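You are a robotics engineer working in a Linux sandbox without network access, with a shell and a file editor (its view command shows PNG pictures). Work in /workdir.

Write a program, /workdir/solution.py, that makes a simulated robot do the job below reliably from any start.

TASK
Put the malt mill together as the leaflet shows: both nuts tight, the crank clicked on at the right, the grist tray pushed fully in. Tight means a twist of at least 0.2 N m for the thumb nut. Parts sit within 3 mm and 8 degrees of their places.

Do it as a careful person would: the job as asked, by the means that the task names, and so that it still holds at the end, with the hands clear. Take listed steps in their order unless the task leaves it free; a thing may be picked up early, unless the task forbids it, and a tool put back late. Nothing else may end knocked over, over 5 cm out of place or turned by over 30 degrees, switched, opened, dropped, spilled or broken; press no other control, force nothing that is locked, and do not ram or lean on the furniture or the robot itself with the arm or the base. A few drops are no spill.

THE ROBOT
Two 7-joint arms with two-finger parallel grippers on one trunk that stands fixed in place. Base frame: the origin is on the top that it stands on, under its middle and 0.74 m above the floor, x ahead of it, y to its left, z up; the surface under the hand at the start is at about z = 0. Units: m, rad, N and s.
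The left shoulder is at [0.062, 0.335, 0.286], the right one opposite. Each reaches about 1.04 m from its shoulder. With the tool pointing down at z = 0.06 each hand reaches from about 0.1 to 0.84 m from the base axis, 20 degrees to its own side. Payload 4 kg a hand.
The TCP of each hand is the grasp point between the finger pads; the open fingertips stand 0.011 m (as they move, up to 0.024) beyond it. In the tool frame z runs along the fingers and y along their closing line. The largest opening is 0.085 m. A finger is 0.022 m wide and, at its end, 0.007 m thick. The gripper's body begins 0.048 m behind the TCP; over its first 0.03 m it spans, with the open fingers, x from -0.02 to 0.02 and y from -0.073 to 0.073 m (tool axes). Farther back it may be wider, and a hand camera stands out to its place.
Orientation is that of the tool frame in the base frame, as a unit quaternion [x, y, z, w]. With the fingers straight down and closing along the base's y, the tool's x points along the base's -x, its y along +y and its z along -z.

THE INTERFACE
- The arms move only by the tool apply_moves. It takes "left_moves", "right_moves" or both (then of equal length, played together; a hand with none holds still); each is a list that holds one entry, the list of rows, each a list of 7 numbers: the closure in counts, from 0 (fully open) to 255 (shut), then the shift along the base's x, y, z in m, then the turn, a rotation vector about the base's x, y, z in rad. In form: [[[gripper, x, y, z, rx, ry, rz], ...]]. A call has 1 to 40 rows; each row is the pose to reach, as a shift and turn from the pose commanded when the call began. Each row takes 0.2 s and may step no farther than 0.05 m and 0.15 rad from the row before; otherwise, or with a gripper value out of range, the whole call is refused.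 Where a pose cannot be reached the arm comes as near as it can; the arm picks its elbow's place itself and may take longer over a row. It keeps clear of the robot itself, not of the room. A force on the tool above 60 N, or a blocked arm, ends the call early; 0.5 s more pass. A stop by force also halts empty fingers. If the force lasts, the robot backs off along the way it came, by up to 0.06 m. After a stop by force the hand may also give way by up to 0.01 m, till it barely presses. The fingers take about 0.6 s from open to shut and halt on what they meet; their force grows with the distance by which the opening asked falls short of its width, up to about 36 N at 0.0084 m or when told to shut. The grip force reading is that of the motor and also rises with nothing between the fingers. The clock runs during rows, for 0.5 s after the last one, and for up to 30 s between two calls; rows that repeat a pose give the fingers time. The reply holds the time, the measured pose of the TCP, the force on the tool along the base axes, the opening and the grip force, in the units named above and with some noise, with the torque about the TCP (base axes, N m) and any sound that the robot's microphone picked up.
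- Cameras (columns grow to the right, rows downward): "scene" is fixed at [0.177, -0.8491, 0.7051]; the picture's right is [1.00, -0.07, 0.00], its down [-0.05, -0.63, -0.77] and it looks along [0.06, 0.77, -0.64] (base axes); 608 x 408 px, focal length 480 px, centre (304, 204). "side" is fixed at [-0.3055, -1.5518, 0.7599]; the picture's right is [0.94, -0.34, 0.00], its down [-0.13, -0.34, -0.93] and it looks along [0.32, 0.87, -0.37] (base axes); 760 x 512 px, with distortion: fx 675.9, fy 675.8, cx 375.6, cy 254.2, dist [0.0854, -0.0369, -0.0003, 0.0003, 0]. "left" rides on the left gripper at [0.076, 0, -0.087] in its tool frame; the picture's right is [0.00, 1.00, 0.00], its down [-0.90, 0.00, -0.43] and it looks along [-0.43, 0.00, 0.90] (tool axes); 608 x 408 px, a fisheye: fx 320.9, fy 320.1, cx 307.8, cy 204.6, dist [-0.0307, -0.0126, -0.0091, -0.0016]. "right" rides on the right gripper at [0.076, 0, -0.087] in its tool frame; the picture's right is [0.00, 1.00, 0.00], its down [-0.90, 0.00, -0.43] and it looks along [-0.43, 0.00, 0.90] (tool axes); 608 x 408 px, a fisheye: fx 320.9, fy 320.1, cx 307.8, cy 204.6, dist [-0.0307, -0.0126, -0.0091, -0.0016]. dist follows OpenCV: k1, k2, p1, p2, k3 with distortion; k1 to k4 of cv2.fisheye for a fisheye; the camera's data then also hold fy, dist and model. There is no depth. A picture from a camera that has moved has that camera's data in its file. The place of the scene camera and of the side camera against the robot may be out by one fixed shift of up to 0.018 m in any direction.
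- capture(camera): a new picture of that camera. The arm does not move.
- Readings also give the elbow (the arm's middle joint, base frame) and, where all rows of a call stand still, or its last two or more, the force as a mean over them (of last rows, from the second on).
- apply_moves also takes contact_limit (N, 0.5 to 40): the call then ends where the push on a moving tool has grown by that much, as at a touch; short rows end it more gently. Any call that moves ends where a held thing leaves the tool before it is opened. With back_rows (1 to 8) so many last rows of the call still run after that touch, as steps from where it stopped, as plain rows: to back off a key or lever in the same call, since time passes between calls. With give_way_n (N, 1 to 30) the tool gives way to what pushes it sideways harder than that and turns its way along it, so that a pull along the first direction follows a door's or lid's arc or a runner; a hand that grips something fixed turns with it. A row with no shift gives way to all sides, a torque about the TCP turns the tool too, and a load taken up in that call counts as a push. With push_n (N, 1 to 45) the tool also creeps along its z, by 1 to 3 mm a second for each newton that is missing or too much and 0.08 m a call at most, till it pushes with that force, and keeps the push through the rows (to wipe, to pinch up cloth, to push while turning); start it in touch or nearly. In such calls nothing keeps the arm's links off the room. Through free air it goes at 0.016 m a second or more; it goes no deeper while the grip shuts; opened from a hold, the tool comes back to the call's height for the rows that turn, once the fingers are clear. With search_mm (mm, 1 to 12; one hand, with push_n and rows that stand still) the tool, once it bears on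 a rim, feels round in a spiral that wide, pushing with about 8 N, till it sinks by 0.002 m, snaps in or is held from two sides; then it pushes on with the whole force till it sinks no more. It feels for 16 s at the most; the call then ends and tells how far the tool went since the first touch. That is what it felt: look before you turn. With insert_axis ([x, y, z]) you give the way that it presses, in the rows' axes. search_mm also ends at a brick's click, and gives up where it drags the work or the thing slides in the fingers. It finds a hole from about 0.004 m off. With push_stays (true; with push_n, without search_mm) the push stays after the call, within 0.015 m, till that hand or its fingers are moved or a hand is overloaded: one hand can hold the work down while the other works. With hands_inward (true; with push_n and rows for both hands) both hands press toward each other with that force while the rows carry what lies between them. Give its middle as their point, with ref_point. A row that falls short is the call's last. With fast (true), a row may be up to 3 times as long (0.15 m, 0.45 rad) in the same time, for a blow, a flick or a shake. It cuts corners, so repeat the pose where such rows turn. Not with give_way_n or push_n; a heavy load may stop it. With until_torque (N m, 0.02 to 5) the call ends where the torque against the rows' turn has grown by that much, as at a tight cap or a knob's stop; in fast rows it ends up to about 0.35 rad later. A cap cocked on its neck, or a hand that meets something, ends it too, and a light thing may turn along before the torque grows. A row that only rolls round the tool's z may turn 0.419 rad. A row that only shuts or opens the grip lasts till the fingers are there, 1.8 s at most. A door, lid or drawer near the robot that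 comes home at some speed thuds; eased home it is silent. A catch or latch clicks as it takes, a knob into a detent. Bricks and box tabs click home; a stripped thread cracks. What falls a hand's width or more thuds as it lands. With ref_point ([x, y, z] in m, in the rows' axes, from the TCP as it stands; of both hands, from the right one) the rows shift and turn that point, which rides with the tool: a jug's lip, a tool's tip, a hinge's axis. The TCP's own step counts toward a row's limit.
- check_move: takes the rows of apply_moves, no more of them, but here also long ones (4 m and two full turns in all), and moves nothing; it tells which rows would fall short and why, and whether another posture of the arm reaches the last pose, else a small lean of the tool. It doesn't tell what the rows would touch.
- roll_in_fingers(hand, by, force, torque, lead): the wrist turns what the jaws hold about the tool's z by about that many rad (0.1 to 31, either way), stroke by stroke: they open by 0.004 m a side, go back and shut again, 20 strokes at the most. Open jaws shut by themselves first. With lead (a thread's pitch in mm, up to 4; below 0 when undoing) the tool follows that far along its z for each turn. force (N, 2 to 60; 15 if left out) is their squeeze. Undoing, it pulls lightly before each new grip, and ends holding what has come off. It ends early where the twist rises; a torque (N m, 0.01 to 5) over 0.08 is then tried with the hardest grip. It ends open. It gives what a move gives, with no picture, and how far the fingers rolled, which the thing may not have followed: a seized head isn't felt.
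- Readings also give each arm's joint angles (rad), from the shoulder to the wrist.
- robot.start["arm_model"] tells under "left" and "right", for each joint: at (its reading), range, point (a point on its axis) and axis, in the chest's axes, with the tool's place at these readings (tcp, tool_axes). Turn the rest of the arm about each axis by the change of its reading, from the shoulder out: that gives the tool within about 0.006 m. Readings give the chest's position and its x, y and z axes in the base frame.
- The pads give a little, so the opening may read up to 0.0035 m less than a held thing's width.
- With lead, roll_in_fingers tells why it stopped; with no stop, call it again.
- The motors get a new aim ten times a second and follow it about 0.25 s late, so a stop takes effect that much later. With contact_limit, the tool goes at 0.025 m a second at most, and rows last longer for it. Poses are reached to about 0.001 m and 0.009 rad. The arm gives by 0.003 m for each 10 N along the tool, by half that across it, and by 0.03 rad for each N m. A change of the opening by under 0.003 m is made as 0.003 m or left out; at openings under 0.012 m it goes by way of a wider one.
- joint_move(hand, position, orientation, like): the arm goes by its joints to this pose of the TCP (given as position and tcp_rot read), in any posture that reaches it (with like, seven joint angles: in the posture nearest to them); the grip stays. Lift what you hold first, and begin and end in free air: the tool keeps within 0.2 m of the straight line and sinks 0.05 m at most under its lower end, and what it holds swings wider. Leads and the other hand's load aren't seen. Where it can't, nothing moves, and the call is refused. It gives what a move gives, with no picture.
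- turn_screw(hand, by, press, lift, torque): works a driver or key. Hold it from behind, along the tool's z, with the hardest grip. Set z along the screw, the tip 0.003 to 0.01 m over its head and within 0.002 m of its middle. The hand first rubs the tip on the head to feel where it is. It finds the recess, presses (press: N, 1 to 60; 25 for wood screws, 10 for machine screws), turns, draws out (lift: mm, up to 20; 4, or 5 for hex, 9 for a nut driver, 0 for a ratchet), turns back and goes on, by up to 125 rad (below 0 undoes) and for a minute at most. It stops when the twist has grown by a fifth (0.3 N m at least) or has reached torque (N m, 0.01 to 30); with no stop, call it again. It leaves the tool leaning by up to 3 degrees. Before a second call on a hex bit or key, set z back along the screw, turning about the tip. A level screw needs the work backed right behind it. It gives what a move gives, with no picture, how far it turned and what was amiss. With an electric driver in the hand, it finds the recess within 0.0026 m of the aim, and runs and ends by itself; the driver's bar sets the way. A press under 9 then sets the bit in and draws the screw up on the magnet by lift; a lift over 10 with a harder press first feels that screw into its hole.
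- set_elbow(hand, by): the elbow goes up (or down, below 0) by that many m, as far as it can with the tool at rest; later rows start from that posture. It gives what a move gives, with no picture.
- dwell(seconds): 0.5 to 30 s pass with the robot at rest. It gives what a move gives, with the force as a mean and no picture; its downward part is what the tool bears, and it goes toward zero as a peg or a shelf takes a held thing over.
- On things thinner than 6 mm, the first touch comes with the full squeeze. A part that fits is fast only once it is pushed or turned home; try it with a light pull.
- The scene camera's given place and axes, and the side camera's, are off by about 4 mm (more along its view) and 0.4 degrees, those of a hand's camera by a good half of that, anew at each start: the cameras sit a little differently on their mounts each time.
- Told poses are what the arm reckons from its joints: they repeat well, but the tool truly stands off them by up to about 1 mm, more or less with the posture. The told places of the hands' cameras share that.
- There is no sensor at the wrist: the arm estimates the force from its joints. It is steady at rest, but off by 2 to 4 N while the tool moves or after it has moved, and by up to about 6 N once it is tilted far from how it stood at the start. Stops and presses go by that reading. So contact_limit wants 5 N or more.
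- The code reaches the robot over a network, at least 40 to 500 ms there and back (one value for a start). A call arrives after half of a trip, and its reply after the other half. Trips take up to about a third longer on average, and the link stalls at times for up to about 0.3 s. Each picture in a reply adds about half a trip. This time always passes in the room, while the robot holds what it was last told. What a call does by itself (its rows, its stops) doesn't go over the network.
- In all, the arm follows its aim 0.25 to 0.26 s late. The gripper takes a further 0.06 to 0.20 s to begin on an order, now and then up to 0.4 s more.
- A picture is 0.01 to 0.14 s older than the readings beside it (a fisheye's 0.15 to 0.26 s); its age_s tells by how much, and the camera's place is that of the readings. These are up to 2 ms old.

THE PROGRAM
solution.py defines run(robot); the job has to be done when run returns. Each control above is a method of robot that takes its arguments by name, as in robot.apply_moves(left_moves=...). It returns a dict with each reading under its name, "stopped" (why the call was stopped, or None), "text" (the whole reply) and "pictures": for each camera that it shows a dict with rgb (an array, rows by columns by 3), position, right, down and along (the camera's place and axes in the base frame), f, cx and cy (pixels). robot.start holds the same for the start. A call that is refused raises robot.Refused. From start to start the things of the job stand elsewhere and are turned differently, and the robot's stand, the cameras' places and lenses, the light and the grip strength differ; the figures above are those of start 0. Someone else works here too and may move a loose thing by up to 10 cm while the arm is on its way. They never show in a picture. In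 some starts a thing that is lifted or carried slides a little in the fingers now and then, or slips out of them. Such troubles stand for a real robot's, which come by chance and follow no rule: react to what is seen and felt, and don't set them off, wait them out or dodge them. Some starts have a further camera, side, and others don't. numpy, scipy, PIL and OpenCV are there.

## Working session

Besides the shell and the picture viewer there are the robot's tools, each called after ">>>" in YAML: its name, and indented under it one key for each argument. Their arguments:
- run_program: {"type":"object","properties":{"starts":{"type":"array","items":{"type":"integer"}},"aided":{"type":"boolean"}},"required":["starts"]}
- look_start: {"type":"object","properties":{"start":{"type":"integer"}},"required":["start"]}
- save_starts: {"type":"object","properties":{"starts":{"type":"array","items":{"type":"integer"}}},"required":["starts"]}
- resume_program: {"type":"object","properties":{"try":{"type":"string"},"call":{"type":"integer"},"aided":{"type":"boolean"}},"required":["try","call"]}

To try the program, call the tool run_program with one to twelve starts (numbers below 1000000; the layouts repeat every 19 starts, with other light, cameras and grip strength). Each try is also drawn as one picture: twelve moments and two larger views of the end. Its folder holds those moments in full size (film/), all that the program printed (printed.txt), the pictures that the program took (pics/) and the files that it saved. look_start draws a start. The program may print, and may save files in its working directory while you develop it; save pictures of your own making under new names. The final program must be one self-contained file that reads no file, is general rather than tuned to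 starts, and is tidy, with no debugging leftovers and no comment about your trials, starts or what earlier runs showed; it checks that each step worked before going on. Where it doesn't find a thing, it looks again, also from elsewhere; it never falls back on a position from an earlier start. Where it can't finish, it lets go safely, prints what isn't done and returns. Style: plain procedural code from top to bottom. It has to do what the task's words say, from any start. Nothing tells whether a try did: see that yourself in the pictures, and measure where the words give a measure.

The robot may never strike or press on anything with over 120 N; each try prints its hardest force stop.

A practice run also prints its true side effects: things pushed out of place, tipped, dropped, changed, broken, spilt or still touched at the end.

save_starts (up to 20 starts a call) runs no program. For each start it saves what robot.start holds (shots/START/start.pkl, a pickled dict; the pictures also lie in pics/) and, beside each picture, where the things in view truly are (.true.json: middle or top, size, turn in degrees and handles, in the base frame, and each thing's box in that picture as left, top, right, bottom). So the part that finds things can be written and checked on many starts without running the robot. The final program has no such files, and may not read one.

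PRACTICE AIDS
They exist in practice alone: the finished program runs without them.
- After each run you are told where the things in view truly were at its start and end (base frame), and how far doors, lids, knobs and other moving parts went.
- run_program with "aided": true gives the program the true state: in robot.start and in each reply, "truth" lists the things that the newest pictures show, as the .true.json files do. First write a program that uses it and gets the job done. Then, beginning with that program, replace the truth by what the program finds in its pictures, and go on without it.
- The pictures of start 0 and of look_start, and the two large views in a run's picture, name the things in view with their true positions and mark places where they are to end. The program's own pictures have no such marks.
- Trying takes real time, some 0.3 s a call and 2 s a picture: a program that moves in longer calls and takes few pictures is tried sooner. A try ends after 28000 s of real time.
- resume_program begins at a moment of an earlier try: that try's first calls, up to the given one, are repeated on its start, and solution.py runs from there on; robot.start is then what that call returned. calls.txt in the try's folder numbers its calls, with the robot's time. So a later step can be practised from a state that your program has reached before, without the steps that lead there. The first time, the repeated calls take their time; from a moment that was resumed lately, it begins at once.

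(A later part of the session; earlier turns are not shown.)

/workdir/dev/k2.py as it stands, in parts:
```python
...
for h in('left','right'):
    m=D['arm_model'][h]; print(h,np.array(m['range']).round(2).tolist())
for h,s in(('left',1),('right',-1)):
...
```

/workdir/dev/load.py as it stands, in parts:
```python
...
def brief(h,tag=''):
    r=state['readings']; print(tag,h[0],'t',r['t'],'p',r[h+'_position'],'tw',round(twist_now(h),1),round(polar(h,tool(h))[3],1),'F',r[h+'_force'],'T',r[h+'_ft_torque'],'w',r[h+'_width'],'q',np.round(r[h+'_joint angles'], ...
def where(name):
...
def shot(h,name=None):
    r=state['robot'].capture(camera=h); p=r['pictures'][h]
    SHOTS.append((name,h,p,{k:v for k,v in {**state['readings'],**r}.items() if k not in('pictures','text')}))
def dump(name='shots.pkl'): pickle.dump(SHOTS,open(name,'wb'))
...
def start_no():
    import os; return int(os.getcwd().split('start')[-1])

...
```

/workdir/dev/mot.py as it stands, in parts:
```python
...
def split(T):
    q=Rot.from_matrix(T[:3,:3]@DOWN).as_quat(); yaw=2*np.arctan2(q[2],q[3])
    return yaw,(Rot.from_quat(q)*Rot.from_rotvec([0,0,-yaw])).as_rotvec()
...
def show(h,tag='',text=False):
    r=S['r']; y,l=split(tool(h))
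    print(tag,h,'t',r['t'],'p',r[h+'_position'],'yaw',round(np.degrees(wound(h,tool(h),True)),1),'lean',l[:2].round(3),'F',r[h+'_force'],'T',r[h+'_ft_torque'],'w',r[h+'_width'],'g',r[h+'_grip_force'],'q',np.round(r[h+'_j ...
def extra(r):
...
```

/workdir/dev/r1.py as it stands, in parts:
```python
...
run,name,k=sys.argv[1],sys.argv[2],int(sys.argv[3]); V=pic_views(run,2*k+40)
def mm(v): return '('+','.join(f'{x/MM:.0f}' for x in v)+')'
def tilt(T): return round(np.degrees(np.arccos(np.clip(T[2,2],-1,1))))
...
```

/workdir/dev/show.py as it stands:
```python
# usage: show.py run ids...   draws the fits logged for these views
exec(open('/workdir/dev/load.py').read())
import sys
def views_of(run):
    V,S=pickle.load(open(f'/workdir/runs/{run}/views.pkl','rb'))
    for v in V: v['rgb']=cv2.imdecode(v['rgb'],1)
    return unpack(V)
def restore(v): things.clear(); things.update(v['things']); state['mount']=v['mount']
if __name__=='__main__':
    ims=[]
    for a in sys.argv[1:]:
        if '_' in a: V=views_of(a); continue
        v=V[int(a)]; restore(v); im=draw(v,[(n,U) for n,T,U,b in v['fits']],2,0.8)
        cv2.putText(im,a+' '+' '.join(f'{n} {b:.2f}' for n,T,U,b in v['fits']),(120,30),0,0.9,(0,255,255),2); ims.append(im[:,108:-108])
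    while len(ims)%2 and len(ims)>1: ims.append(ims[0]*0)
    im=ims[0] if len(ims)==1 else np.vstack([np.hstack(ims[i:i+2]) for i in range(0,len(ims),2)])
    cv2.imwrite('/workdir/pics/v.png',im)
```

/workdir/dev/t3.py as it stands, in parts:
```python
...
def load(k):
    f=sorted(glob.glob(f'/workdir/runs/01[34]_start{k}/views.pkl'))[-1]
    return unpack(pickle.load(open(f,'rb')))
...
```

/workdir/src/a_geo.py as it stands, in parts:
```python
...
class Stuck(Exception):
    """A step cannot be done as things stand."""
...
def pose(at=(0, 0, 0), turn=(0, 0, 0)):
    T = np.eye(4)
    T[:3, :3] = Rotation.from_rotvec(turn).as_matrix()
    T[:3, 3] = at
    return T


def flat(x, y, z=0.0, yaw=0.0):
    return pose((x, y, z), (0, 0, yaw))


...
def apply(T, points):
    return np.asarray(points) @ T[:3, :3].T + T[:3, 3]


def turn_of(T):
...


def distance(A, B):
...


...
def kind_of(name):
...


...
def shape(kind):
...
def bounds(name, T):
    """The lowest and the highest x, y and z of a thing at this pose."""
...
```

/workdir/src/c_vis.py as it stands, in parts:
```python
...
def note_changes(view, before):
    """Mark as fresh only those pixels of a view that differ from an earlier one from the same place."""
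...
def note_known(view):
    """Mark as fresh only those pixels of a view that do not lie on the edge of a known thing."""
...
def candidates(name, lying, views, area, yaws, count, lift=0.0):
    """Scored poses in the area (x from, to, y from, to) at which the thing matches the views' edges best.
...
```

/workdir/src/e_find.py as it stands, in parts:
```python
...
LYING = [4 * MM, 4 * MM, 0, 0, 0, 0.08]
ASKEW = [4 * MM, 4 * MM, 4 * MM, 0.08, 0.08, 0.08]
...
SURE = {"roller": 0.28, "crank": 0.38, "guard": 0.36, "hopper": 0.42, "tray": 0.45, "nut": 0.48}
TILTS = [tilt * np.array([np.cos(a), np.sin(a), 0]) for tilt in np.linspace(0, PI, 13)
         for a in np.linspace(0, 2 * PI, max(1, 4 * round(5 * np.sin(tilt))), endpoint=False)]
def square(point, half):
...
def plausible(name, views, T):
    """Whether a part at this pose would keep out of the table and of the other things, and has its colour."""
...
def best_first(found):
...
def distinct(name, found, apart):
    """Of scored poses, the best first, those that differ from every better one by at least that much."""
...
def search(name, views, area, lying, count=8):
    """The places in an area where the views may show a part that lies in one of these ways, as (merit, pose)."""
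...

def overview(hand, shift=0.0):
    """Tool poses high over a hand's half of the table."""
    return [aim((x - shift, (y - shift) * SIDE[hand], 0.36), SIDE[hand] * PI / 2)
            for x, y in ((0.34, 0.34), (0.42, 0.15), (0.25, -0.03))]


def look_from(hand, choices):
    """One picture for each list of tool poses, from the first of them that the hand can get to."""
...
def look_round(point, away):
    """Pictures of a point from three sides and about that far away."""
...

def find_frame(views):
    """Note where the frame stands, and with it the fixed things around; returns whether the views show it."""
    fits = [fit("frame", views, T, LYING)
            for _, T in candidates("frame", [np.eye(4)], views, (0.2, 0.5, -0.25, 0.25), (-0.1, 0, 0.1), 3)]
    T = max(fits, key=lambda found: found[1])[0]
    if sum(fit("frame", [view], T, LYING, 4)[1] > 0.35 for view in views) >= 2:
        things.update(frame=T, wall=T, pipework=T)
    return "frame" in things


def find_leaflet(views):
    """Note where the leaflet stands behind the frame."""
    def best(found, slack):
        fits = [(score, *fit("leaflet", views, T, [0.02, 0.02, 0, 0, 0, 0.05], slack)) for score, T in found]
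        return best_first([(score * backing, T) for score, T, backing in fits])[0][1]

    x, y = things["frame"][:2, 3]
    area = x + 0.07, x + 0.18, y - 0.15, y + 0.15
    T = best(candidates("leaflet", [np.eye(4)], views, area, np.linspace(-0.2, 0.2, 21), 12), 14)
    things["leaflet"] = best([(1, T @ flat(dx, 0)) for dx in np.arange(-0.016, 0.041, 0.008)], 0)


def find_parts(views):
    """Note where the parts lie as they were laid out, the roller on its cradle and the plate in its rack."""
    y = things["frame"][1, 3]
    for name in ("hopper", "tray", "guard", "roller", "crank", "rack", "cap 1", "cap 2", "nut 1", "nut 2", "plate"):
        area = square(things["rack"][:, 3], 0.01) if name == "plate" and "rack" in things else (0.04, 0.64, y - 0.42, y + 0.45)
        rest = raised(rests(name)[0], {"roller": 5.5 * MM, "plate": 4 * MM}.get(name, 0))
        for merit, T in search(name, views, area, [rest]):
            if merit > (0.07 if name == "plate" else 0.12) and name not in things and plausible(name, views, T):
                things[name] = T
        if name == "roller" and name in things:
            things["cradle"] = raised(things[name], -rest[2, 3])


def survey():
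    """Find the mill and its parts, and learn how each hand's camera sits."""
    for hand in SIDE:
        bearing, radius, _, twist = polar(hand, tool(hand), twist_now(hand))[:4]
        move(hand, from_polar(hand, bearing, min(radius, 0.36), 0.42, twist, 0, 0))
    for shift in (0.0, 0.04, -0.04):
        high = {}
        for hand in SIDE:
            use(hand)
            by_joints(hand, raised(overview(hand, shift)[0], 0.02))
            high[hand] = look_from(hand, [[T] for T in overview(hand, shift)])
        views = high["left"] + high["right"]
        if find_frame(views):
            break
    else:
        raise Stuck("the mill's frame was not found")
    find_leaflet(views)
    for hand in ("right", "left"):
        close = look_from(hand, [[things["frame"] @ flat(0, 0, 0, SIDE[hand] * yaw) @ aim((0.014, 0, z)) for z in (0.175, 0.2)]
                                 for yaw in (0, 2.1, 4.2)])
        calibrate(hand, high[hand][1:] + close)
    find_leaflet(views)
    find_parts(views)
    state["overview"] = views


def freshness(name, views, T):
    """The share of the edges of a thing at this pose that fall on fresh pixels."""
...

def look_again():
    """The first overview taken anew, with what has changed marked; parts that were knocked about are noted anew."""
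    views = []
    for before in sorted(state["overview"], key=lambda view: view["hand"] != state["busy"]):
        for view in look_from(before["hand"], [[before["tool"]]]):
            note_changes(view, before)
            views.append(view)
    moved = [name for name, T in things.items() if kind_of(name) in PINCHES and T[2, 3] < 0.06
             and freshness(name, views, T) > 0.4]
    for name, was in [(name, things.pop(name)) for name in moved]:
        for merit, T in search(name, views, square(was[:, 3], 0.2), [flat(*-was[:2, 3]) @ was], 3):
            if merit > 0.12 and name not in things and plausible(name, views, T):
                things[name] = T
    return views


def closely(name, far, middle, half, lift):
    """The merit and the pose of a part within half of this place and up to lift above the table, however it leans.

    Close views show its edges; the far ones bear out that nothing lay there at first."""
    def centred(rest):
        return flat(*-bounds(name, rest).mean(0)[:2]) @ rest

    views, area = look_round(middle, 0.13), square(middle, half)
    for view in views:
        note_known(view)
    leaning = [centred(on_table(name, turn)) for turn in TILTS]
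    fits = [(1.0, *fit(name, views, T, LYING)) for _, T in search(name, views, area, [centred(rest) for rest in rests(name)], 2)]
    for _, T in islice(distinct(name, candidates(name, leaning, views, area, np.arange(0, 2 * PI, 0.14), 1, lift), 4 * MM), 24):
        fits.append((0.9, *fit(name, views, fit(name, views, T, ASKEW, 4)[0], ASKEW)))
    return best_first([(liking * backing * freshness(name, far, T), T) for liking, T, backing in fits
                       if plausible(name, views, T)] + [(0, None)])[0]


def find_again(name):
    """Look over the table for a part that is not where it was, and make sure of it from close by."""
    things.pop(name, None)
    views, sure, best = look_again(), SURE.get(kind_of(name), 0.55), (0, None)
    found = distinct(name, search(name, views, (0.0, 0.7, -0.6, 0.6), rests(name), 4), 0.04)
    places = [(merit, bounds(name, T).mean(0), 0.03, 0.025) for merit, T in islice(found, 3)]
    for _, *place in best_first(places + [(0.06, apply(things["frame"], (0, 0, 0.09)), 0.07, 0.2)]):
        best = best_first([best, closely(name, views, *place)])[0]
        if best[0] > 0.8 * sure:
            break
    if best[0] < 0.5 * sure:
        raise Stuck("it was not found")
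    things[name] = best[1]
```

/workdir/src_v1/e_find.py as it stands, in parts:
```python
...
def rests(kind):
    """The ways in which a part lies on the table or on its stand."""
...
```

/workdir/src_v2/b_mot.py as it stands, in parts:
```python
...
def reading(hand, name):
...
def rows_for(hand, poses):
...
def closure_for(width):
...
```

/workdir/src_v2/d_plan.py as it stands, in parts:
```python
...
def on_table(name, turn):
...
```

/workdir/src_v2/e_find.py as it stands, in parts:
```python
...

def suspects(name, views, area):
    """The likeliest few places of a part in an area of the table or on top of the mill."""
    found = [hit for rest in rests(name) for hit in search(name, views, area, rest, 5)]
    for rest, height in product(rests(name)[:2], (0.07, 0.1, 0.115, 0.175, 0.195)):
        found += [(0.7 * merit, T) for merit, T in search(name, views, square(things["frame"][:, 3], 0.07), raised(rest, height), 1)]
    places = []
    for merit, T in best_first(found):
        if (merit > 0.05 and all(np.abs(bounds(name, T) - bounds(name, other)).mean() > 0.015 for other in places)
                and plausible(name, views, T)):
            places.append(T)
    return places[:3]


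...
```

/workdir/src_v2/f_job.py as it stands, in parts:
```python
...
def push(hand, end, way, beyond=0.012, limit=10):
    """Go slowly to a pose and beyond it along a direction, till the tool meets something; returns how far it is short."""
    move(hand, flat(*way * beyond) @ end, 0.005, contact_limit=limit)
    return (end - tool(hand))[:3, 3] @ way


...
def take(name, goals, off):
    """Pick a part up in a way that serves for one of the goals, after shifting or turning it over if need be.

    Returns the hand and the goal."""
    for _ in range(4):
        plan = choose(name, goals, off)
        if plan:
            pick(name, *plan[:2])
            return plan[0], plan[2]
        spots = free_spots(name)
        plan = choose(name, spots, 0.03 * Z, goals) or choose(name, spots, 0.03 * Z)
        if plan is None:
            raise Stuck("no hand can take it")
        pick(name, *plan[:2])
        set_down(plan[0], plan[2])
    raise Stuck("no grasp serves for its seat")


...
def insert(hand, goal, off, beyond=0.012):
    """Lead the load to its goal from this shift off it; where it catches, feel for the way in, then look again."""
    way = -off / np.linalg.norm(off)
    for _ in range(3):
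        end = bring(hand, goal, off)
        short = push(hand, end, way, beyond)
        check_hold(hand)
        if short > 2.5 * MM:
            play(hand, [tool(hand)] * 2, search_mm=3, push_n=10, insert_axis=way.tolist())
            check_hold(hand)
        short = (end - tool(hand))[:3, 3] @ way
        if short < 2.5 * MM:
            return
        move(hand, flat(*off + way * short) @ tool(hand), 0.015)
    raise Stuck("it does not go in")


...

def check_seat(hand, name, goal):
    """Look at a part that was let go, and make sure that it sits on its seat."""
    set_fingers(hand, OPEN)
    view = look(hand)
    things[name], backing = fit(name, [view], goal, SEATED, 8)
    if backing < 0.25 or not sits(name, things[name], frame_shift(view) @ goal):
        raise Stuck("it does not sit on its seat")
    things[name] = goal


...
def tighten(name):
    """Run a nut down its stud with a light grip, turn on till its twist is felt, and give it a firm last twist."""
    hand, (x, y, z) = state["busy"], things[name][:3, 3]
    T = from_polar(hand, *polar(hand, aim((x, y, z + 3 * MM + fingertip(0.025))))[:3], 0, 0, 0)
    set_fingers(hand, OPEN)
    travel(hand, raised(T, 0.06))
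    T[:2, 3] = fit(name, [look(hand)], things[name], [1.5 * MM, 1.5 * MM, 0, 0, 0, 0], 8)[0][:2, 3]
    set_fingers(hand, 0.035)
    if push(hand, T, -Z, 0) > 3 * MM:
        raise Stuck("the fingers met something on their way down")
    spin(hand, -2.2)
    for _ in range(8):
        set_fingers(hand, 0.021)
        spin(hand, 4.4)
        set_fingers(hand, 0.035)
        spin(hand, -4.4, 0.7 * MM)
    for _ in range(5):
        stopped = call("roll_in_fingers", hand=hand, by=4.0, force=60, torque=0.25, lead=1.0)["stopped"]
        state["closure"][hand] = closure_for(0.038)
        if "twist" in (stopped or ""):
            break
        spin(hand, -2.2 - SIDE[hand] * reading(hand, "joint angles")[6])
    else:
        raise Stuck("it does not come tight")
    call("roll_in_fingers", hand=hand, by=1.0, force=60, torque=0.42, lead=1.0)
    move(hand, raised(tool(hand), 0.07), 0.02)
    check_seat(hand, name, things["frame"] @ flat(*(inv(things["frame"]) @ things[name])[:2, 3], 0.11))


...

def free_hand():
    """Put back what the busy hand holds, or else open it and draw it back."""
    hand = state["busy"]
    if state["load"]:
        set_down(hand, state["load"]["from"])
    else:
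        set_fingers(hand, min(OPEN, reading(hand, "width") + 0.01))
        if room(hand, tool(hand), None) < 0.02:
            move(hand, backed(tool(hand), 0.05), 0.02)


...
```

View /workdir/pics/v.png

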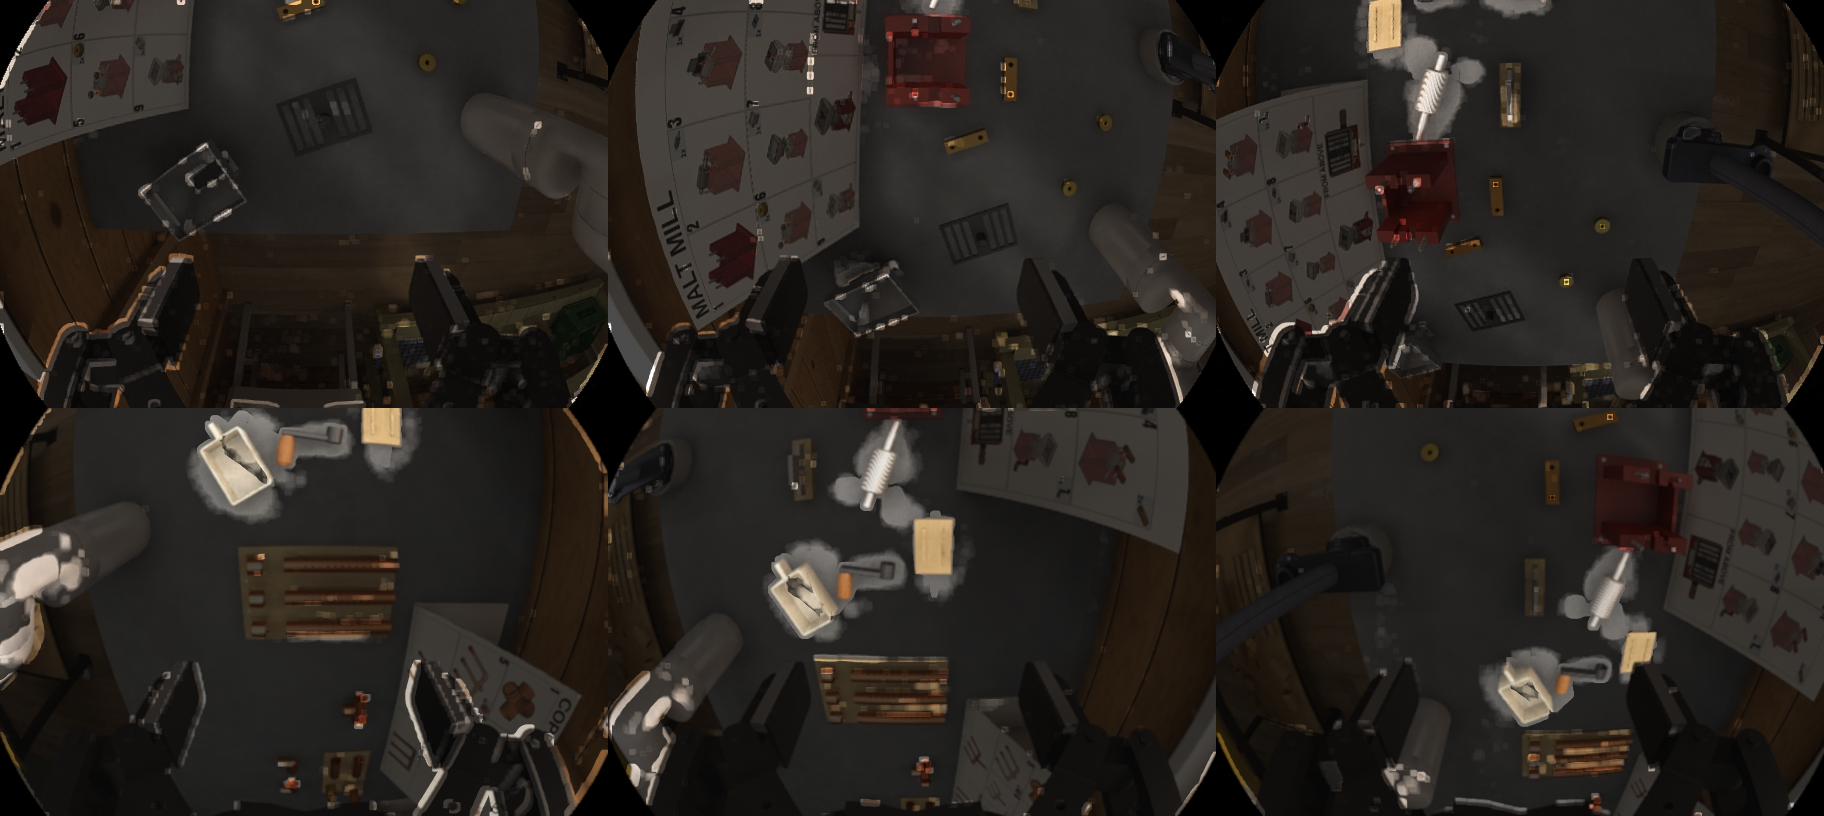

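```bash
cd /workdir; python - <<'E'
p='src/e_find.py'; s=open(p).read()
i=s.index('def look_again(')
s=s[:i]+'''def look_again():
    """The first overview taken anew, with what has changed marked; parts that were knocked about are noted anew."""
    views = []
    for before in sorted(state["overview"], key=lambda view: view["hand"] != state["busy"]):
        for view in look_from(before["hand"], [[before["tool"]]]):
            note_changes(view, before)
            views.append(view)
    moved = [name for name, T in things.items() if kind_of(name) in PINCHES and T[2, 3] < 0.06
             and freshness(name, views, T) > 0.6]
    for name, was in [(name, things.pop(name)) for name in moved]:
        for merit, T in search(name, views, square(was[:, 3], 0.2), [flat(*-was[:2, 3]) @ was] + rests(name), 3):
            if merit > 0.1 and name not in things and plausible(name, views, T):
                things[name] = T
    return views


def closely(name, far, middle, half, lift):
    """The merit and the pose of a part within half of this place and up to lift above the table, however it leans.

    Close views show its edges; the far ones bear out that it did not lie there at first."""
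    def centred(rest):
        return flat(*-bounds(name, rest).mean(0)[:2]) @ rest

    views, area = look_round(middle, 0.13), square(middle, half)
    if not views:
        return 0, None
    for view in views:
        note_known(view)
    fits = [(1.0, *fit(name, views, T, LYING)) for _, T in search(name, views, area, list(map(centred, rests(name))), 2)]
    leaning = candidates(name, [centred(on_table(name, turn)) for turn in TILTS], views, area, np.arange(0, 2 * PI, 0.14), 1, lift)
    for _, T in islice(distinct(name, leaning, 4 * MM), 24):
        fits.append((0.9, *fit(name, views, fit(name, views, T, ASKEW, 4)[0], ASKEW)))
    return best_first([(liking * backing * freshness(name, far, T), T) for liking, T, backing in fits
                       if plausible(name, views, T)] + [(0, None)])[0]


def suspects(name, views):
    """The likeliest few places of a part on the table, and the mill: each as its middle, half its width and its height."""
    found = distinct(name, search(name, views, (0.0, 0.7, -0.6, 0.6), rests(name), 4), 0.04)
    places = [(merit, bounds(name, T).mean(0), 0.03, 0.025) for merit, T in islice(found, 3) if merit > 0.005]
    return [place[1:] for place in best_first(places + [(0.06, apply(things["frame"], (0, 0, 0.09)), 0.07, 0.2)])]


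def find_again(name):
    """Look over the table for a part that is not where it was, and make sure of it from close by."""
    things.pop(name, None)
    sure, best = SURE.get(kind_of(name), 0.55), (0, None)
    for shift in (0, 0.04, -0.04):
        views = [view for hand in SIDE for view in look_from(hand, [[T] for T in overview(hand, shift)])] if shift else look_again()
        for place in suspects(name, views):
            if best[0] < 0.8 * sure:
                best = best_first([best, closely(name, views, *place)])[0]
        if best[0] > 0.5 * sure:
            things[name] = best[1]
            return
    raise Stuck("it was not found")
'''
open(p,'w').write(s)
E
cat > dev/hook.py <<'E'
# development wrapper: logs calls, fits and truth into log.txt, and keeps the views
exec(open('/workdir/dev/load.py').read())
import traceback,builtins,copy,os
LOG=open('log.txt','w'); VIEWS=[]; SNAP={}; NCALL=[0]; TRUTH={}; T0=time.time(); LIMIT=2400
class TimeUp(BaseException): pass
def log(*a): builtins.print(*a,file=LOG,flush=True)
def print(*a): log('PRINT',*a); builtins.print(*[str(x)[:150] for x in a])
def mm(v): return '('+','.join(f'{x/MM:.1f}' for x in v)+')'
def m0(v): return '('+','.join(f'{x/MM:.0f}' for x in v)+')'
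def dg(v): return '('+','.join(f'{np.degrees(x):.1f}' for x in v)+')'
def middle_of(name,T): b=shape(kind_of(name)); return apply(T,(b['low']+b['high'])/2)
class Proxy:
    def __init__(s,r): s.r=r
    def __getattr__(s,k): return getattr(s.r,k)
    def capture(s,camera):
        r=s.r.capture(camera=camera)
        for t in r.get('truth',[]): TRUTH[t['name'],tuple(t['centre'])]=t
        return r
_call=call
def call(control,**a):
    if time.time()-T0>LIMIT: raise TimeUp
    r=_call(control,**a); NCALL[0]+=1
    h=a.get('hand') or ('left' if 'left_moves' in a else 'right')
    if r['stopped'] or 'heard' in r or control=='roll_in_fingers' or 'contact_limit' in a or 'push_n' in a:
        ex={k:v for k,v in r.items() if not k.startswith(('left','right','chest','text','truth','pictures','stop','arm_model')) and k!='t'}
        log(f"    {control[:5]} t{r['t']} {h[0]} p{mm(r[h+'_position'])} F{r[h+'_force']} w{r[h+'_width']/MM:.1f} q{np.round(r[h+'_joint angles'],1)}",ex,'touch' if 'force on the tool changed' in (r['stopped'] or '') else (r['stopped'] or '')[:150])
        if 'search_mm' in a: log('      ',[l for l in r['text'].split('\n') if not l.startswith(('left','right','chest','t:'))])
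    return r
_look=look
def look(hand):
    v=_look(hand); v['id']=len(VIEWS); v['t']=state['readings']['t']; v['fits']=[]; v['things']=dict(things); v['mount']=dict(state['mount'])
    VIEWS.append({**{k:x for k,x in v.items() if k not in('image','fresh')},'rgb':cv2.imencode('.png',v['rgb'])[1]})
    return v
_fit=fit; QUIET=[0]
def fit(name,views,T,spread,slack=0,axes=None):
    U,b=_fit(name,views,T,spread,slack,axes)
    if not QUIET[0]:
        A=pose(T[:3,3]) if axes is None else axes
        d=A[:3,:3].T@(U[:3,3]-T[:3,3]); r=A[:3,:3].T@turn_of(U@inv(T))
        log(f"    fit {name} v{[v['id'] for v in views]} b{b:.2f} d{mm(d)} r{dg(r)} at{mm(U[:3,3])}")
        for v in views: v['fits'].append((name,T,U,b))
    return U,b
CASES=[]
def _quiet(f):
    def g(*a,**k):
        QUIET[0]+=1; n=len(VIEWS); old=dict(things); t0=time.process_time()
        try: r=f(*a,**k)
        finally: QUIET[0]-=1
        if f.__name__=='find_parts': log('  parts',{n:mm(T[:2,3]) for n,T in things.items()})
        if f.__name__=='look_again' and any(things.get(n) is not old[n] for n in old): log('    moved',[(n,m0(old[n][:3,3]),n in things and m0(things[n][:3,3])) for n in old if things.get(n) is not old[n]])
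        if f.__name__=='suspects': log('    suspects',[v['id'] for v in a[1]],[m0(p[0]) for p in r])
        if f.__name__=='closely':
            log('    closely',list(range(n,len(VIEWS))),m0(a[2]),round(r[0],2),r[1] is not None and (m0(middle_of(a[0],r[1])),tilt(r[1])),f'cpu {time.process_time()-t0:.0f}')
            [v['fits'].append((a[0],r[1],r[1],r[0])) for v in VIEWS[n:] if r[1] is not None]
            CASES.append(dict(name=a[0],far=[v['id'] for v in a[1]],close=list(range(n,len(VIEWS))),place=a[2:],result=r,truth=truths(a[0])))
        return r
    return g
def truths(name): return [(t['centre'],t['yaw'],t['tilt']) for t in TRUTH.values() if kind_of(name) in t['name']]
def tilt(T): return round(np.degrees(np.arccos(np.clip(T[2,2],-1,1))))
for _n in ('find_parts','find_frame','find_leaflet','suspects','closely','look_again'): globals()[_n]=_quiet(globals()[_n])
_find_again=find_again
def find_again(name):
    TRUTH.clear()
    try: _find_again(name)
    finally: log('    truth',truths(name))
_choose=choose; _feasible=feasible; NF=[0]
def feasible(*a): NF[0]+=1; return _feasible(*a)
def choose(name,goals,off,*a):
    t0=time.process_time(); n=NF[0]; r=_choose(name,goals,off,*a)
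    log(f'  choose {name} of {len(goals)} cpu {time.process_time()-t0:.1f} checks {NF[0]-n}',r and (r[0],'lean',180-tilt(things[name]@r[1]['tool']),180-tilt(r[2]@r[1]['tool']),'to',mm(r[2][:3,3]),tilt(r[2])))
    return r
def _trace(f):
    def g(*a,**k):
        log(f"{'' if f.__name__=='persist' else '  '}{f.__name__} t{state['readings']['t']}",*[getattr(x,'__name__',x) for x in a if isinstance(x,str) or callable(x)],*[f"cost {x['cost']:.1f} w{x['width']/MM:.0f}" for x in a if isinstance(x,dict)])
        if f.__name__ in('persist','take'): SNAP[state['readings']['t']]=(getattr(a[0],'__name__','take'),a[f.__name__=='persist'],dict(things),copy.deepcopy({k:v for k,v in state.items() if k not in('robot','readings','overview')}))
        try: r=f(*a,**k)
        except Exception as e:
            if f.__name__=='persist' or not isinstance(e,Stuck): log('EXC',repr(e),'' if isinstance(e,Stuck) else traceback.format_exc()[-700:])
            raise
        if f.__name__=='calibrate': log('    ',round(r,2),mm(things['frame'][:3,3]),mm(state['mount'][a[0]][:3,3]))
        if f.__name__=='pick': log('    width',reading(a[1],'width'),'grip',reading(a[1],'grip_force'))
        return r
    g.__name__=f.__name__
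    return g
for _n in ('persist','take','pick','bring','release','set_down','check_seat','free_hand','find_again','calibrate'): globals()[_n]=_trace(globals()[_n])
_run=run
def run(robot):
    try: _run(Proxy(robot))
    except TimeUp: print('time is up')
    finally:
        log('END t',state['readings']['t'],'real',round(time.time()-T0),state['readings'].get('stops so far'))
        pickle.dump((VIEWS,SNAP,CASES),open('views.pkl','wb'))
E
cat > dev/drop.py <<'E'
# development: lets chosen parts go in mid-carry
import random
RND=random.Random(start_no()*7+SEED); DROPPED=set()
_play=play
def play(hand,poses,**o):
    L=state['load']
    if L and L['name'] in DROP and L['name'] not in DROPPED and len(poses)>8 and not o and distance(poses[0],poses[-1])>0.08:
        DROPPED.add(L['name'])
        k=RND.randint(2,min(22,len(poses)-1))
        rows=rows_for(hand,poses[:min(40,k+4)])
        rows=rows[:next((i for i,r in enumerate(rows) if np.linalg.norm(r[4:])>2.9),len(rows))]; k=min(k,len(rows)-1)
        for r in rows[k:]: r[0]=closure_for(L['width']+0.005)
        call('apply_moves',**{f'{hand}_moves':[rows]}); state['closure'][hand]=rows[-1][0]
        T=poses[k]@inv(L['tool'])
        rows=[[255,0,0,0,0,0,0]]; call('apply_moves',**{f'{hand}_moves':[rows]}); state['closure'][hand]=255.0
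        log('DROP',L['name'],f'row {k}/{len(poses)} from',m0(T[:3,3]))
        return 'the held thing left the tool'
    return _play(hand,poses,**o)

_fa=find_again; _ov=overview; FAR=[]
_la=look_again
def look_again(): FAR[:]=_la(); return FAR
def overview(hand,shift=0.0):
    if shift and 'overview' in state: raise Stuck('not in the first round')
    return _ov(hand,shift)
def find_again(name):
    try: _fa(name)
    except Stuck as e: log('   ',e)
    others=[middle_of(n,T) for n,T in things.items() if n!=name and kind_of(n)==kind_of(name)]
    tr=[np.array(t[0]) for t in truths(name)]
    tr=[t for t in tr if all(np.linalg.norm(t-o)>0.008 for o in others)]
    if not tr: log('FINDER no truth'); 
    elif name in things and min(np.linalg.norm(t-middle_of(name,things[name])) for t in tr)<0.005: log('FINDER ok')
    else:
        log('FINDER WRONG' if name in things else 'FINDER MISSED'); things.pop(name,None)
        m,T=closely(name,FAR,tr[-1],0.015,0.025 if tr[-1][2]<0.05 else 0.2)
        if T is not None: things[name]=T
    if name not in things: raise Stuck('it was not found')

STEPS=[s for s in STEPS if s[0].__name__ not in('tighten','let_hang')]
def persist(step,name):
    log('persist',step.__name__,name,'real',round(time.time()-T0))
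    for attempt in range(4):
        try:
            if attempt: free_hand()
            if name not in things or (attempt and step in (lower_in, click_on, slide_in)): find_again(name)
            return step(name)
        except Stuck as trouble:
            print(f"{name}: {trouble}")
            if 'no hand' in str(trouble) or 'not found' in str(trouble): break
    print('FAILED',name)
    try: free_hand()
    except Stuck: pass
def print(*a):
    log('PRINT',*a)
    if 'slipped' not in str(a[0]): builtins.print(*[str(x)[:110] for x in a])
E
cat > solution.py <<'E'
exec(open('/workdir/dev/hook.py').read())
DROP={'roller','plate','cap 1','cap 2','nut 1','nut 2','hopper','guard','crank','tray'}; SEED=1
exec(open('/workdir/dev/drop.py').read())
E
cat > dev/digest.sh <<'E'
#!/bin/bash
# short form of a log
grep -E "DROP|PRINT|suspects|closely|choose|set_down|truth|moved|FINDER|EXC|END" runs/$1/log.txt | grep -v "slipped" | sed -e 's/\[\([0-9]*\)\(, [0-9]*\)\+\]/v\1/' -e "s/'//g" -e 's/  */ /g' -e 's/\.[0-9]\([,)]\)/\1/g' | cut -c1-${2:-150}
E
sed -i "s/V,S=pickle.load(open(f'\/workdir\/runs\/{run}\/views.pkl','rb'))/V=pickle.load(open(f'\/workdir\/runs\/{run}\/views.pkl','rb'))[0]/" dev/show.py; rm -f runs/025_start117/views.pkl
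```

```text
(no output)
```

>>> run_program:
  starts: [110,118]
  aided: true

```text
start 110: the program ran to its end; ended at 2982 s after 1197 calls; force stops 0; side effects: none; picture: runs/026_start110/film.png
truly, at the start (base frame, m): fluted roller middle [0.446, -0.191, 0.023], turned 180.0 degrees; crush plate middle [0.265, -0.06, 0.032], turned -90.0 degrees; bearing cap middle [0.288, 0.092, 0.006], turned 1.0 degrees; bearing cap middle [0.346, 0.184, 0.006], turned 110.0 degrees; hopper middle [0.489, 0.426, 0.042], turned 31.0 degrees; finger guard middle [0.313, 0.342, 0.014], turned 20.0 degrees; grist tray middle [0.267, -0.223, 0.02], turned -132.0 degrees; thumb nut middle [0.173, 0.253, 0.007], turned 86.0 degrees; thumb nut middle [0.123, 0.141, 0.007], turned 27.0 degrees; crank middle [0.36, -0.111, 0.011], turned 4.0 degrees; leaflet middle [0.587, 0.105, 0.133], turned -94.0 degrees
truly, at the end (base frame, m): fluted roller middle [0.474, -0.105, 0.017], turned -121.0 degrees; crush plate middle [0.418, 0.07, 0.096], turned -90.0 degrees; bearing cap middle [0.397, 0.03, 0.104], turned -90.0 degrees; bearing cap middle [0.397, 0.109, 0.104], turned 90.0 degrees; hopper middle [0.47, 0.19, 0.042], turned -61.0 degrees; finger guard middle [0.345, 0.198, 0.016], turned 63.0 degrees; grist tray middle [0.385, 0.071, 0.024], turned -90.0 degrees; thumb nut middle [0.376, 0.11, 0.123], turned -29.0 degrees; thumb nut middle [0.376, 0.03, 0.123], turned 0.0 degrees; crank middle [0.35, -0.134, 0.011], turned 1.0 degrees; stop end middle [0.27, -0.495, 0.019], turned -90.0 degrees; stop end middle [0.27, -0.445, 0.019], turned -90.0 degrees; drilled pipe middle [0.392, -0.494, 0.017], turned -90.0 degrees; four-way tee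 middle [0.431, -0.67, 0.022], turned -90.0 degrees; stop end middle [0.27, -0.395, 0.019], turned -90.0 degrees; drilled pipe middle [0.392, -0.444, 0.017], turned -90.0 degrees
roller: no hand can take it
FAILED roller
/workdir/src/c_vis.py:251: RuntimeWarning: invalid value encountered in scalar divide
  found.append((best[up, i, j] / 100 / len(points), T))
cap 2: the fingers did not close on it as they should
hopper: it is not where it was
hopper: the fingers did not close on it as they should
hopper: it is not where it was
FAILED hopper
guard: the fingers did not close on it as they should
guard: the fingers did not close on it as they should
guard: the fingers did not close on it as they should
FAILED guard
crank: it does not click
crank: it does not click
crank: it does not click
FAILED crank
The mill is put together.

start 118: the program ran to its end; ended at 2770 s after 1180 calls; force stops 0; side effects: none; picture: runs/026_start118/film.png
truly, at the start (base frame, m): fluted roller middle [0.446, -0.191, 0.023], turned 180.0 degrees; crush plate middle [0.265, -0.06, 0.032], turned -90.0 degrees; bearing cap middle [0.558, 0.366, 0.006], turned -8.0 degrees; bearing cap middle [0.36, -0.038, 0.006], turned 75.0 degrees; hopper middle [0.309, 0.163, 0.042], turned -170.0 degrees; finger guard middle [0.186, 0.432, 0.014], turned -76.0 degrees; grist tray middle [0.119, -0.121, 0.02], turned -175.0 degrees; thumb nut middle [0.215, 0.259, 0.007], turned -90.0 degrees; thumb nut middle [0.157, 0.159, 0.007], turned -87.0 degrees; crank middle [0.34, -0.164, 0.011], turned -22.0 degrees; leaflet middle [0.628, -0.009, 0.133], turned -88.0 degrees; drilled pipe middle [0.392, -0.394, 0.017], turned -90.0 degrees
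truly, at the end (base frame, m): fluted roller middle [0.397, 0.06, 0.092], turned 180.0 degrees; crush plate middle [0.228, 0.029, 0.028], turned 153.0 degrees; bearing cap middle [0.397, 0.11, 0.104], turned 91.0 degrees; bearing cap middle [0.424, 0.075, 0.035], turned 70.0 degrees; hopper middle [0.496, 0.109, 0.058], turned 91.0 degrees; finger guard middle [0.463, 0.069, 0.099], turned -83.0 degrees; grist tray middle [0.119, -0.121, 0.02], turned -175.0 degrees; thumb nut middle [0.376, 0.11, 0.123], turned -79.0 degrees; thumb nut middle [0.376, 0.03, 0.123], turned -157.0 degrees; crank middle [0.34, -0.164, 0.011], turned -22.0 degrees
/workdir/src/c_vis.py:251: RuntimeWarning: invalid value encountered in scalar divide
  found.append((best[up, i, j] / 100 / len(points), T))
plate: it is not where it was
plate: it is not where it was
plate: it is not where it was
FAILED plate
cap 1: no hand can take it
FAILED cap 1
hopper: it is not where it was
hopper: it does not sit on its seat
hopper: no hand can take it
FAILED hopper
guard: it does not sit on its seat
guard: it does not sit on its seat
time is up
```

```bash
cd /workdir; dev/digest.sh 026_start110 140
```

```text
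 choose roller of 1 cpu 0.9 checks 2 (left, lean, 0, 0, to, (397,69,91), 0)
DROP roller row 8/14 from (418,18,177)
 suspects v13 [(473,-107,17), (522,225,17), (398,69,90)]
 closely v19 (473,-107,17) 0.29 ((473,-107,17), 0) cpu 5
 truth [([0.474, -0.105, 0.017], -121, 90)]
FINDER ok
 choose roller of 1 cpu 2.8 checks 0 None
 choose roller of 0 cpu 0.1 checks 0 None
 choose roller of 0 cpu 0.1 checks 0 None
PRINT roller: no hand can take it
PRINT FAILED roller
 choose plate of 2 cpu 1.5 checks 2 (right, lean, 0, 0, to, (418,69,68), 0)
DROP plate row 6/29 from (295,-32,60)
 moved [(roller, (483,-112,17), (482,-112,17))]
 suspects v23 [(321,-28,3), (567,-112,28), (269,-54,36), (398,69,90)]
 closely v29 (321,-28,3) 0.61 ((325,-22,3), 90) cpu 4
 truth [([0.325, -0.021, 0.003], -61, 90)]
FINDER ok
 choose plate of 2 cpu 0.3 checks 0 None
 choose plate of 32 cpu 1.2 checks 2 (left, lean, 11, 11, to, (200,100,2), 90)
 set_down t339.2 left
 moved [(roller, (482,-112,17), (482,-112,17))]
 suspects v33 [(314,-22,3), (581,-106,36), (269,-58,36), (398,69,90)]
 closely v39 (314,-22,3) 0.63 ((318,-16,3), 90) cpu 4
 truth [([0.318, -0.015, 0.003], -60, 90)]
FINDER ok
 choose plate of 2 cpu 0.2 checks 0 None
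 choose plate of 32 cpu 1.6 checks 2 (right, lean, 23, 23, to, (200,100,2), 90)
 set_down t427.2 right
 choose plate of 2 cpu 1.8 checks 2 (left, lean, 56, 34, to, (418,69,68), 0)
 choose cap 1 of 4 cpu 0.8 checks 2 (left, lean, 0, 0, to, (397,109,98), 0)
DROP cap 1 row 4/11 from (353,176,120)
 moved [(roller, (482,-112,17), (482,-112,17))]
 suspects v48 [(384,217,6), (558,-104,9), (398,69,90)]
 closely v54 (384,217,6) 0.71 ((385,217,6), 0) cpu 4
 truth [([0.288, 0.092, 0.006], 1, 0), ([0.384, 0.217, 0.006], -116, 180)]
FINDER ok
 choose cap 1 of 4 cpu 0.9 checks 2 (left, lean, 0, 0, to, (397,109,98), 0)
 choose cap 2 of 2 cpu 2.0 checks 2 (left, lean, 0, 0, to, (397,29,98), 0)
DROP cap 2 row 16/40 from (333,64,140)
 moved [(roller, (482,-112,17), (482,-112,17))]
 suspects v61 [(310,77,6), (562,-116,9), (398,69,90)]
 closely v67 (310,77,6) 0.63 ((309,77,6), 0) cpu 4
 truth [([0.309, 0.078, 0.006], 52, 0), ([0.397, 0.109, 0.104], 90, 180)]
FINDER ok
 choose cap 2 of 2 cpu 2.5 checks 2 (left, lean, 45, 45, to, (397,29,98), 0)
PRINT cap 2: the fingers did not close on it as they should
 moved [(roller, (482,-112,17), (482,-112,17))]
 suspects v71 [(220,35,6), (562,-116,9), (398,69,90)]
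 closely v77 (220,35,6) 0.58 ((219,35,6), 0) cpu 3
 truth [([0.22, 0.036, 0.006], 31, 0), ([0.397, 0.109, 0.104], 90, 180)]
FINDER ok
 choose cap 2 of 2 cpu 0.8 checks 2 (right, lean, 0, 0, to, (397,29,98), 0)
 choose nut 1 of 16 cpu 1.0 checks 2 (right, lean, 0, 0, to, (376,109,116), 0)
DROP nut 1 row 8/13 from (355,132,160)
 moved [(roller, (482,-112,17), (482,-112,17))]
 suspects v84 [(400,171,7), (398,69,90), (514,298,7), (456,-208,7)]
 closely v90 (400,171,7) 0.77 ((400,171,7), 0) cpu 3
 truth [([0.399, 0.171, 0.007], -12, 0), ([0.123, 0.141, 0.007], 27, 0)]
FINDER ok
 choose nut 1 of 16 cpu 0.6 checks 2 (left, lean, 11, 11, to, (376,109,116), 0)
 choose nut 2 of 8 cpu 1.9 checks 2 (right, lean, 0, 0, to, (376,29,116), 0)
DROP nut 2 row 3/14 from (186,128,40)
 moved [(roller, (482,-112,17), (482,-112,17))]
 suspects v97 [(181,130,7), (398,69,90), (457,-152,7), (457,-208,7)]
 closely v103 (181,130,7) 0.62 ((180,130,7), 0) cpu 3
 truth [([0.376, 0.11, 0.123], -29, 0), ([0.181, 0.131, 0.007], 20, 0)]
FINDER ok
 choose nut 2 of 8 cpu 0.6 checks 2 (right, lean, 0, 0, to, (376,29,116), 0)
 moved [(roller, (482,-112,17), (482,-112,17))]
 suspects v107 [(187,131,7), (398,69,90), (456,-208,7), (514,303,7)]
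 closely v113 (187,131,7) 0.68 ((186,130,7), 0) cpu 3
 truth [([0.376, 0.11, 0.123], -29, 0), ([0.187, 0.131, 0.007], 15, 0)]
FINDER ok
 choose nut 2 of 8 cpu 0.6 checks 2 (right, lean, 0, 0, to, (376,29,116), 0)
 choose hopper of 2 cpu 1.8 checks 2 (left, lean, 0, 0, to, (418,69,110), 0)
DROP hopper row 11/21 from (476,190,100)
 moved [(roller, (482,-112,17), (482,-112,17))]
 suspects v120 [(470,189,42), (497,173,63), (408,159,63), (398,69,90)]
 closely v126 (470,189,42) 0.18 ((465,172,76), 75) cpu 13
 closely v129 (497,173,63) 0.27 ((463,186,51), 17) cpu 11
 closely v132 (408,159,63) 0.12 ((437,191,69), 132) cpu 12
 closely v135 (398,69,90) 0.17 ((471,3,205), 103) cpu 39
 truth [([0.47, 0.19, 0.042], -61, 0)]
FINDER WRONG
 closely v138 (470,190,42) 0.18 ((468,174,80), 73) cpu 10
 choose hopper of 2 cpu 1.0 checks 2 (left, lean, 41, 45, to, (418,69,110), 0)
PRINT hopper: it is not where it was
 moved [(roller, (482,-112,17), (482,-112,17))]
 suspects v142 [(470,189,42), (497,186,63), (408,159,63), (398,69,90)]
 closely v148 (470,189,42) 0.18 ((471,172,79), 72) cpu 12
 closely v151 (497,186,63) 0.16 ((470,212,65), 58) cpu 11
 closely v154 (408,159,63) 0.14 ((436,179,75), 135) cpu 11
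 closely v157 (398,69,90) 0.14 ((471,3,206), 102) cpu 38
 truth [([0.47, 0.19, 0.042], -61, 0)]
FINDER MISSED
 closely v160 (470,190,42) 0.29 ((464,185,51), 17) cpu 10
 choose hopper of 2 cpu 1.5 checks 2 (left, lean, 17, 0, to, (418,69,110), 0)
PRINT hopper: the fingers did not close on it as they should
 moved [(roller, (482,-112,17), (482,-112,17))]
 suspects v164 [(470,189,42), (498,186,63), (407,159,63), (398,69,90)]
 closely v170 (470,189,42) 0.17 ((467,173,79), 74) cpu 12
 closely v173 (498,186,63) 0.17 ((473,216,62), 59) cpu 11
 closely v176 (407,159,63) 0.14 ((425,181,33), 66) cpu 12
 closely v179 (398,69,90) 0.16 ((471,3,205), 103) cpu 41
 truth [([0.47, 0.19, 0.042], -61, 0)]
FINDER MISSED
 closely v182 (470,190,42) 0.19 ((475,208,72), 72) cpu 11
 choose hopper of 2 cpu 3.2 checks 2 (right, lean, 54, 45, to, (418,69,110), 0)
PRINT hopper: it is not where it was
PRINT FAILED hopper
 choose guard of 2 cpu 0.9 checks 2 (right, lean, 11, 11, to, (418,69,174), 0)
DROP guard row 11/20 from (389,159,184)
 moved [(roller, (482,-112,17), (482,-112,17)), (hopper, (491,245,59), (465,201,0))]
 suspects v187 [(351,196,25), (398,69,90)]
 closely v193 (351,196,25) 0.44 ((358,193,36), 33) cpu 10
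 truth [([0.345, 0.198, 0.016], 63, 147)]
FINDER WRONG
 closely v196 (345,198,16) 0.45 ((358,193,37), 33) cpu 10
 choose guard of 2 cpu 2.1 checks 2 (right, lean, 24, 56, to, (418,69,174), 0)
PRINT guard: the fingers did not close on it as they should
 moved [(roller, (482,-112,17), (483,-112,17)), (hopper, (465,201,0), (462,205,0))]
 suspects v200 [(351,196,25), (398,69,90)]
 closely v206 (351,196,25) 0.45 ((358,193,37), 33) cpu 9
 truth [([0.345, 0.198, 0.016], 63, 147)]
FINDER WRONG
 closely v209 (345,198,16) 0.46 ((358,193,37), 33) cpu 9
 choose guard of 2 cpu 2.2 checks 2 (right, lean, 23, 56, to, (418,69,174), 0)
PRINT guard: the fingers did not close on it as they should
 moved [(roller, (483,-112,17), (482,-112,17)), (hopper, (462,205,0), (465,201,0))]
 suspects v213 [(351,196,25), (398,69,90)]
 closely v219 (351,196,25) 0.46 ((358,193,37), 33) cpu 10
 truth [([0.345, 0.198, 0.016], 63, 147)]
FINDER WRONG
 closely v222 (345,198,16) 0.45 ((358,193,36), 33) cpu 9
 choose guard of 2 cpu 1.9 checks 2 (right, lean, 24, 56, to, (418,69,174), 0)
PRINT guard: the fingers did not close on it as they should
PRINT FAILED guard
 choose crank of 6 cpu 0.5 checks 2 (right, lean, 0, 0, to, (397,14,91), 0)
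PRINT crank: it does not click
 set_down t2545.8 right
DROP crank row 11/13 from (327,-83,41)
 moved [(roller, (482,-112,17), (482,-112,17)), (hopper, (465,201,0), (464,201,0)), (guard, (350,195,25), (351,196,27))]
 suspects v228 [(349,-116,11), (280,-61,11), (398,69,90)]
 closely v234 (349,-116,11) 0.46 ((350,-116,11), 0) cpu 5
 truth [([0.35, -0.116, 0.011], 1, 90)]
FINDER ok
 choose crank of 6 cpu 0.3 checks 2 (left, lean, 0, 0, to, (397,14,91), 0)
PRINT crank: it does not click
 set_down t2660.5 left
 moved [(roller, (482,-112,17), (482,-112,17)), (hopper, (464,201,0), (466,199,0)), (guard, (351,196,27), (351,196,27))]
 suspects v240 [(350,-124,11), (280,-64,11), (398,69,90)]
 closely v246 (350,-124,11) 0.44 ((350,-125,11), 0) cpu 5
 truth [([0.351, -0.124, 0.011], 1, 90)]
FINDER ok
 choose crank of 6 cpu 0.4 checks 2 (right, lean, 0, 0, to, (397,14,91), 0)
PRINT crank: it does not click
PRINT FAILED crank
 set_down t2783.3 right
 choose tray of 1 cpu 2.2 checks 2 (left, lean, 0, 0, to, (370,69,10), 0)
DROP tray row 6/18 from (309,-62,120)
 moved [(roller, (482,-112,17), (482,-112,17)), (hopper, (466,199,0), (466,199,0)), (guard, (351,196,27), (351,196,27)), (crank, (320,-94,11
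 suspects v253 [(334,-51,20), (328,-97,29), (398,69,90), (459,203,29)]
 closely v259 (334,-51,20) 0.47 ((327,-46,22), 4) cpu 7
 truth [([0.328, -0.045, 0.023], -112, 3)]
FINDER ok
 choose tray of 1 cpu 0.7 checks 2 (right, lean, 4, 0, to, (370,69,10), 0)
PRINT The mill is put together.
END t 2981.5 real 2358 1
```

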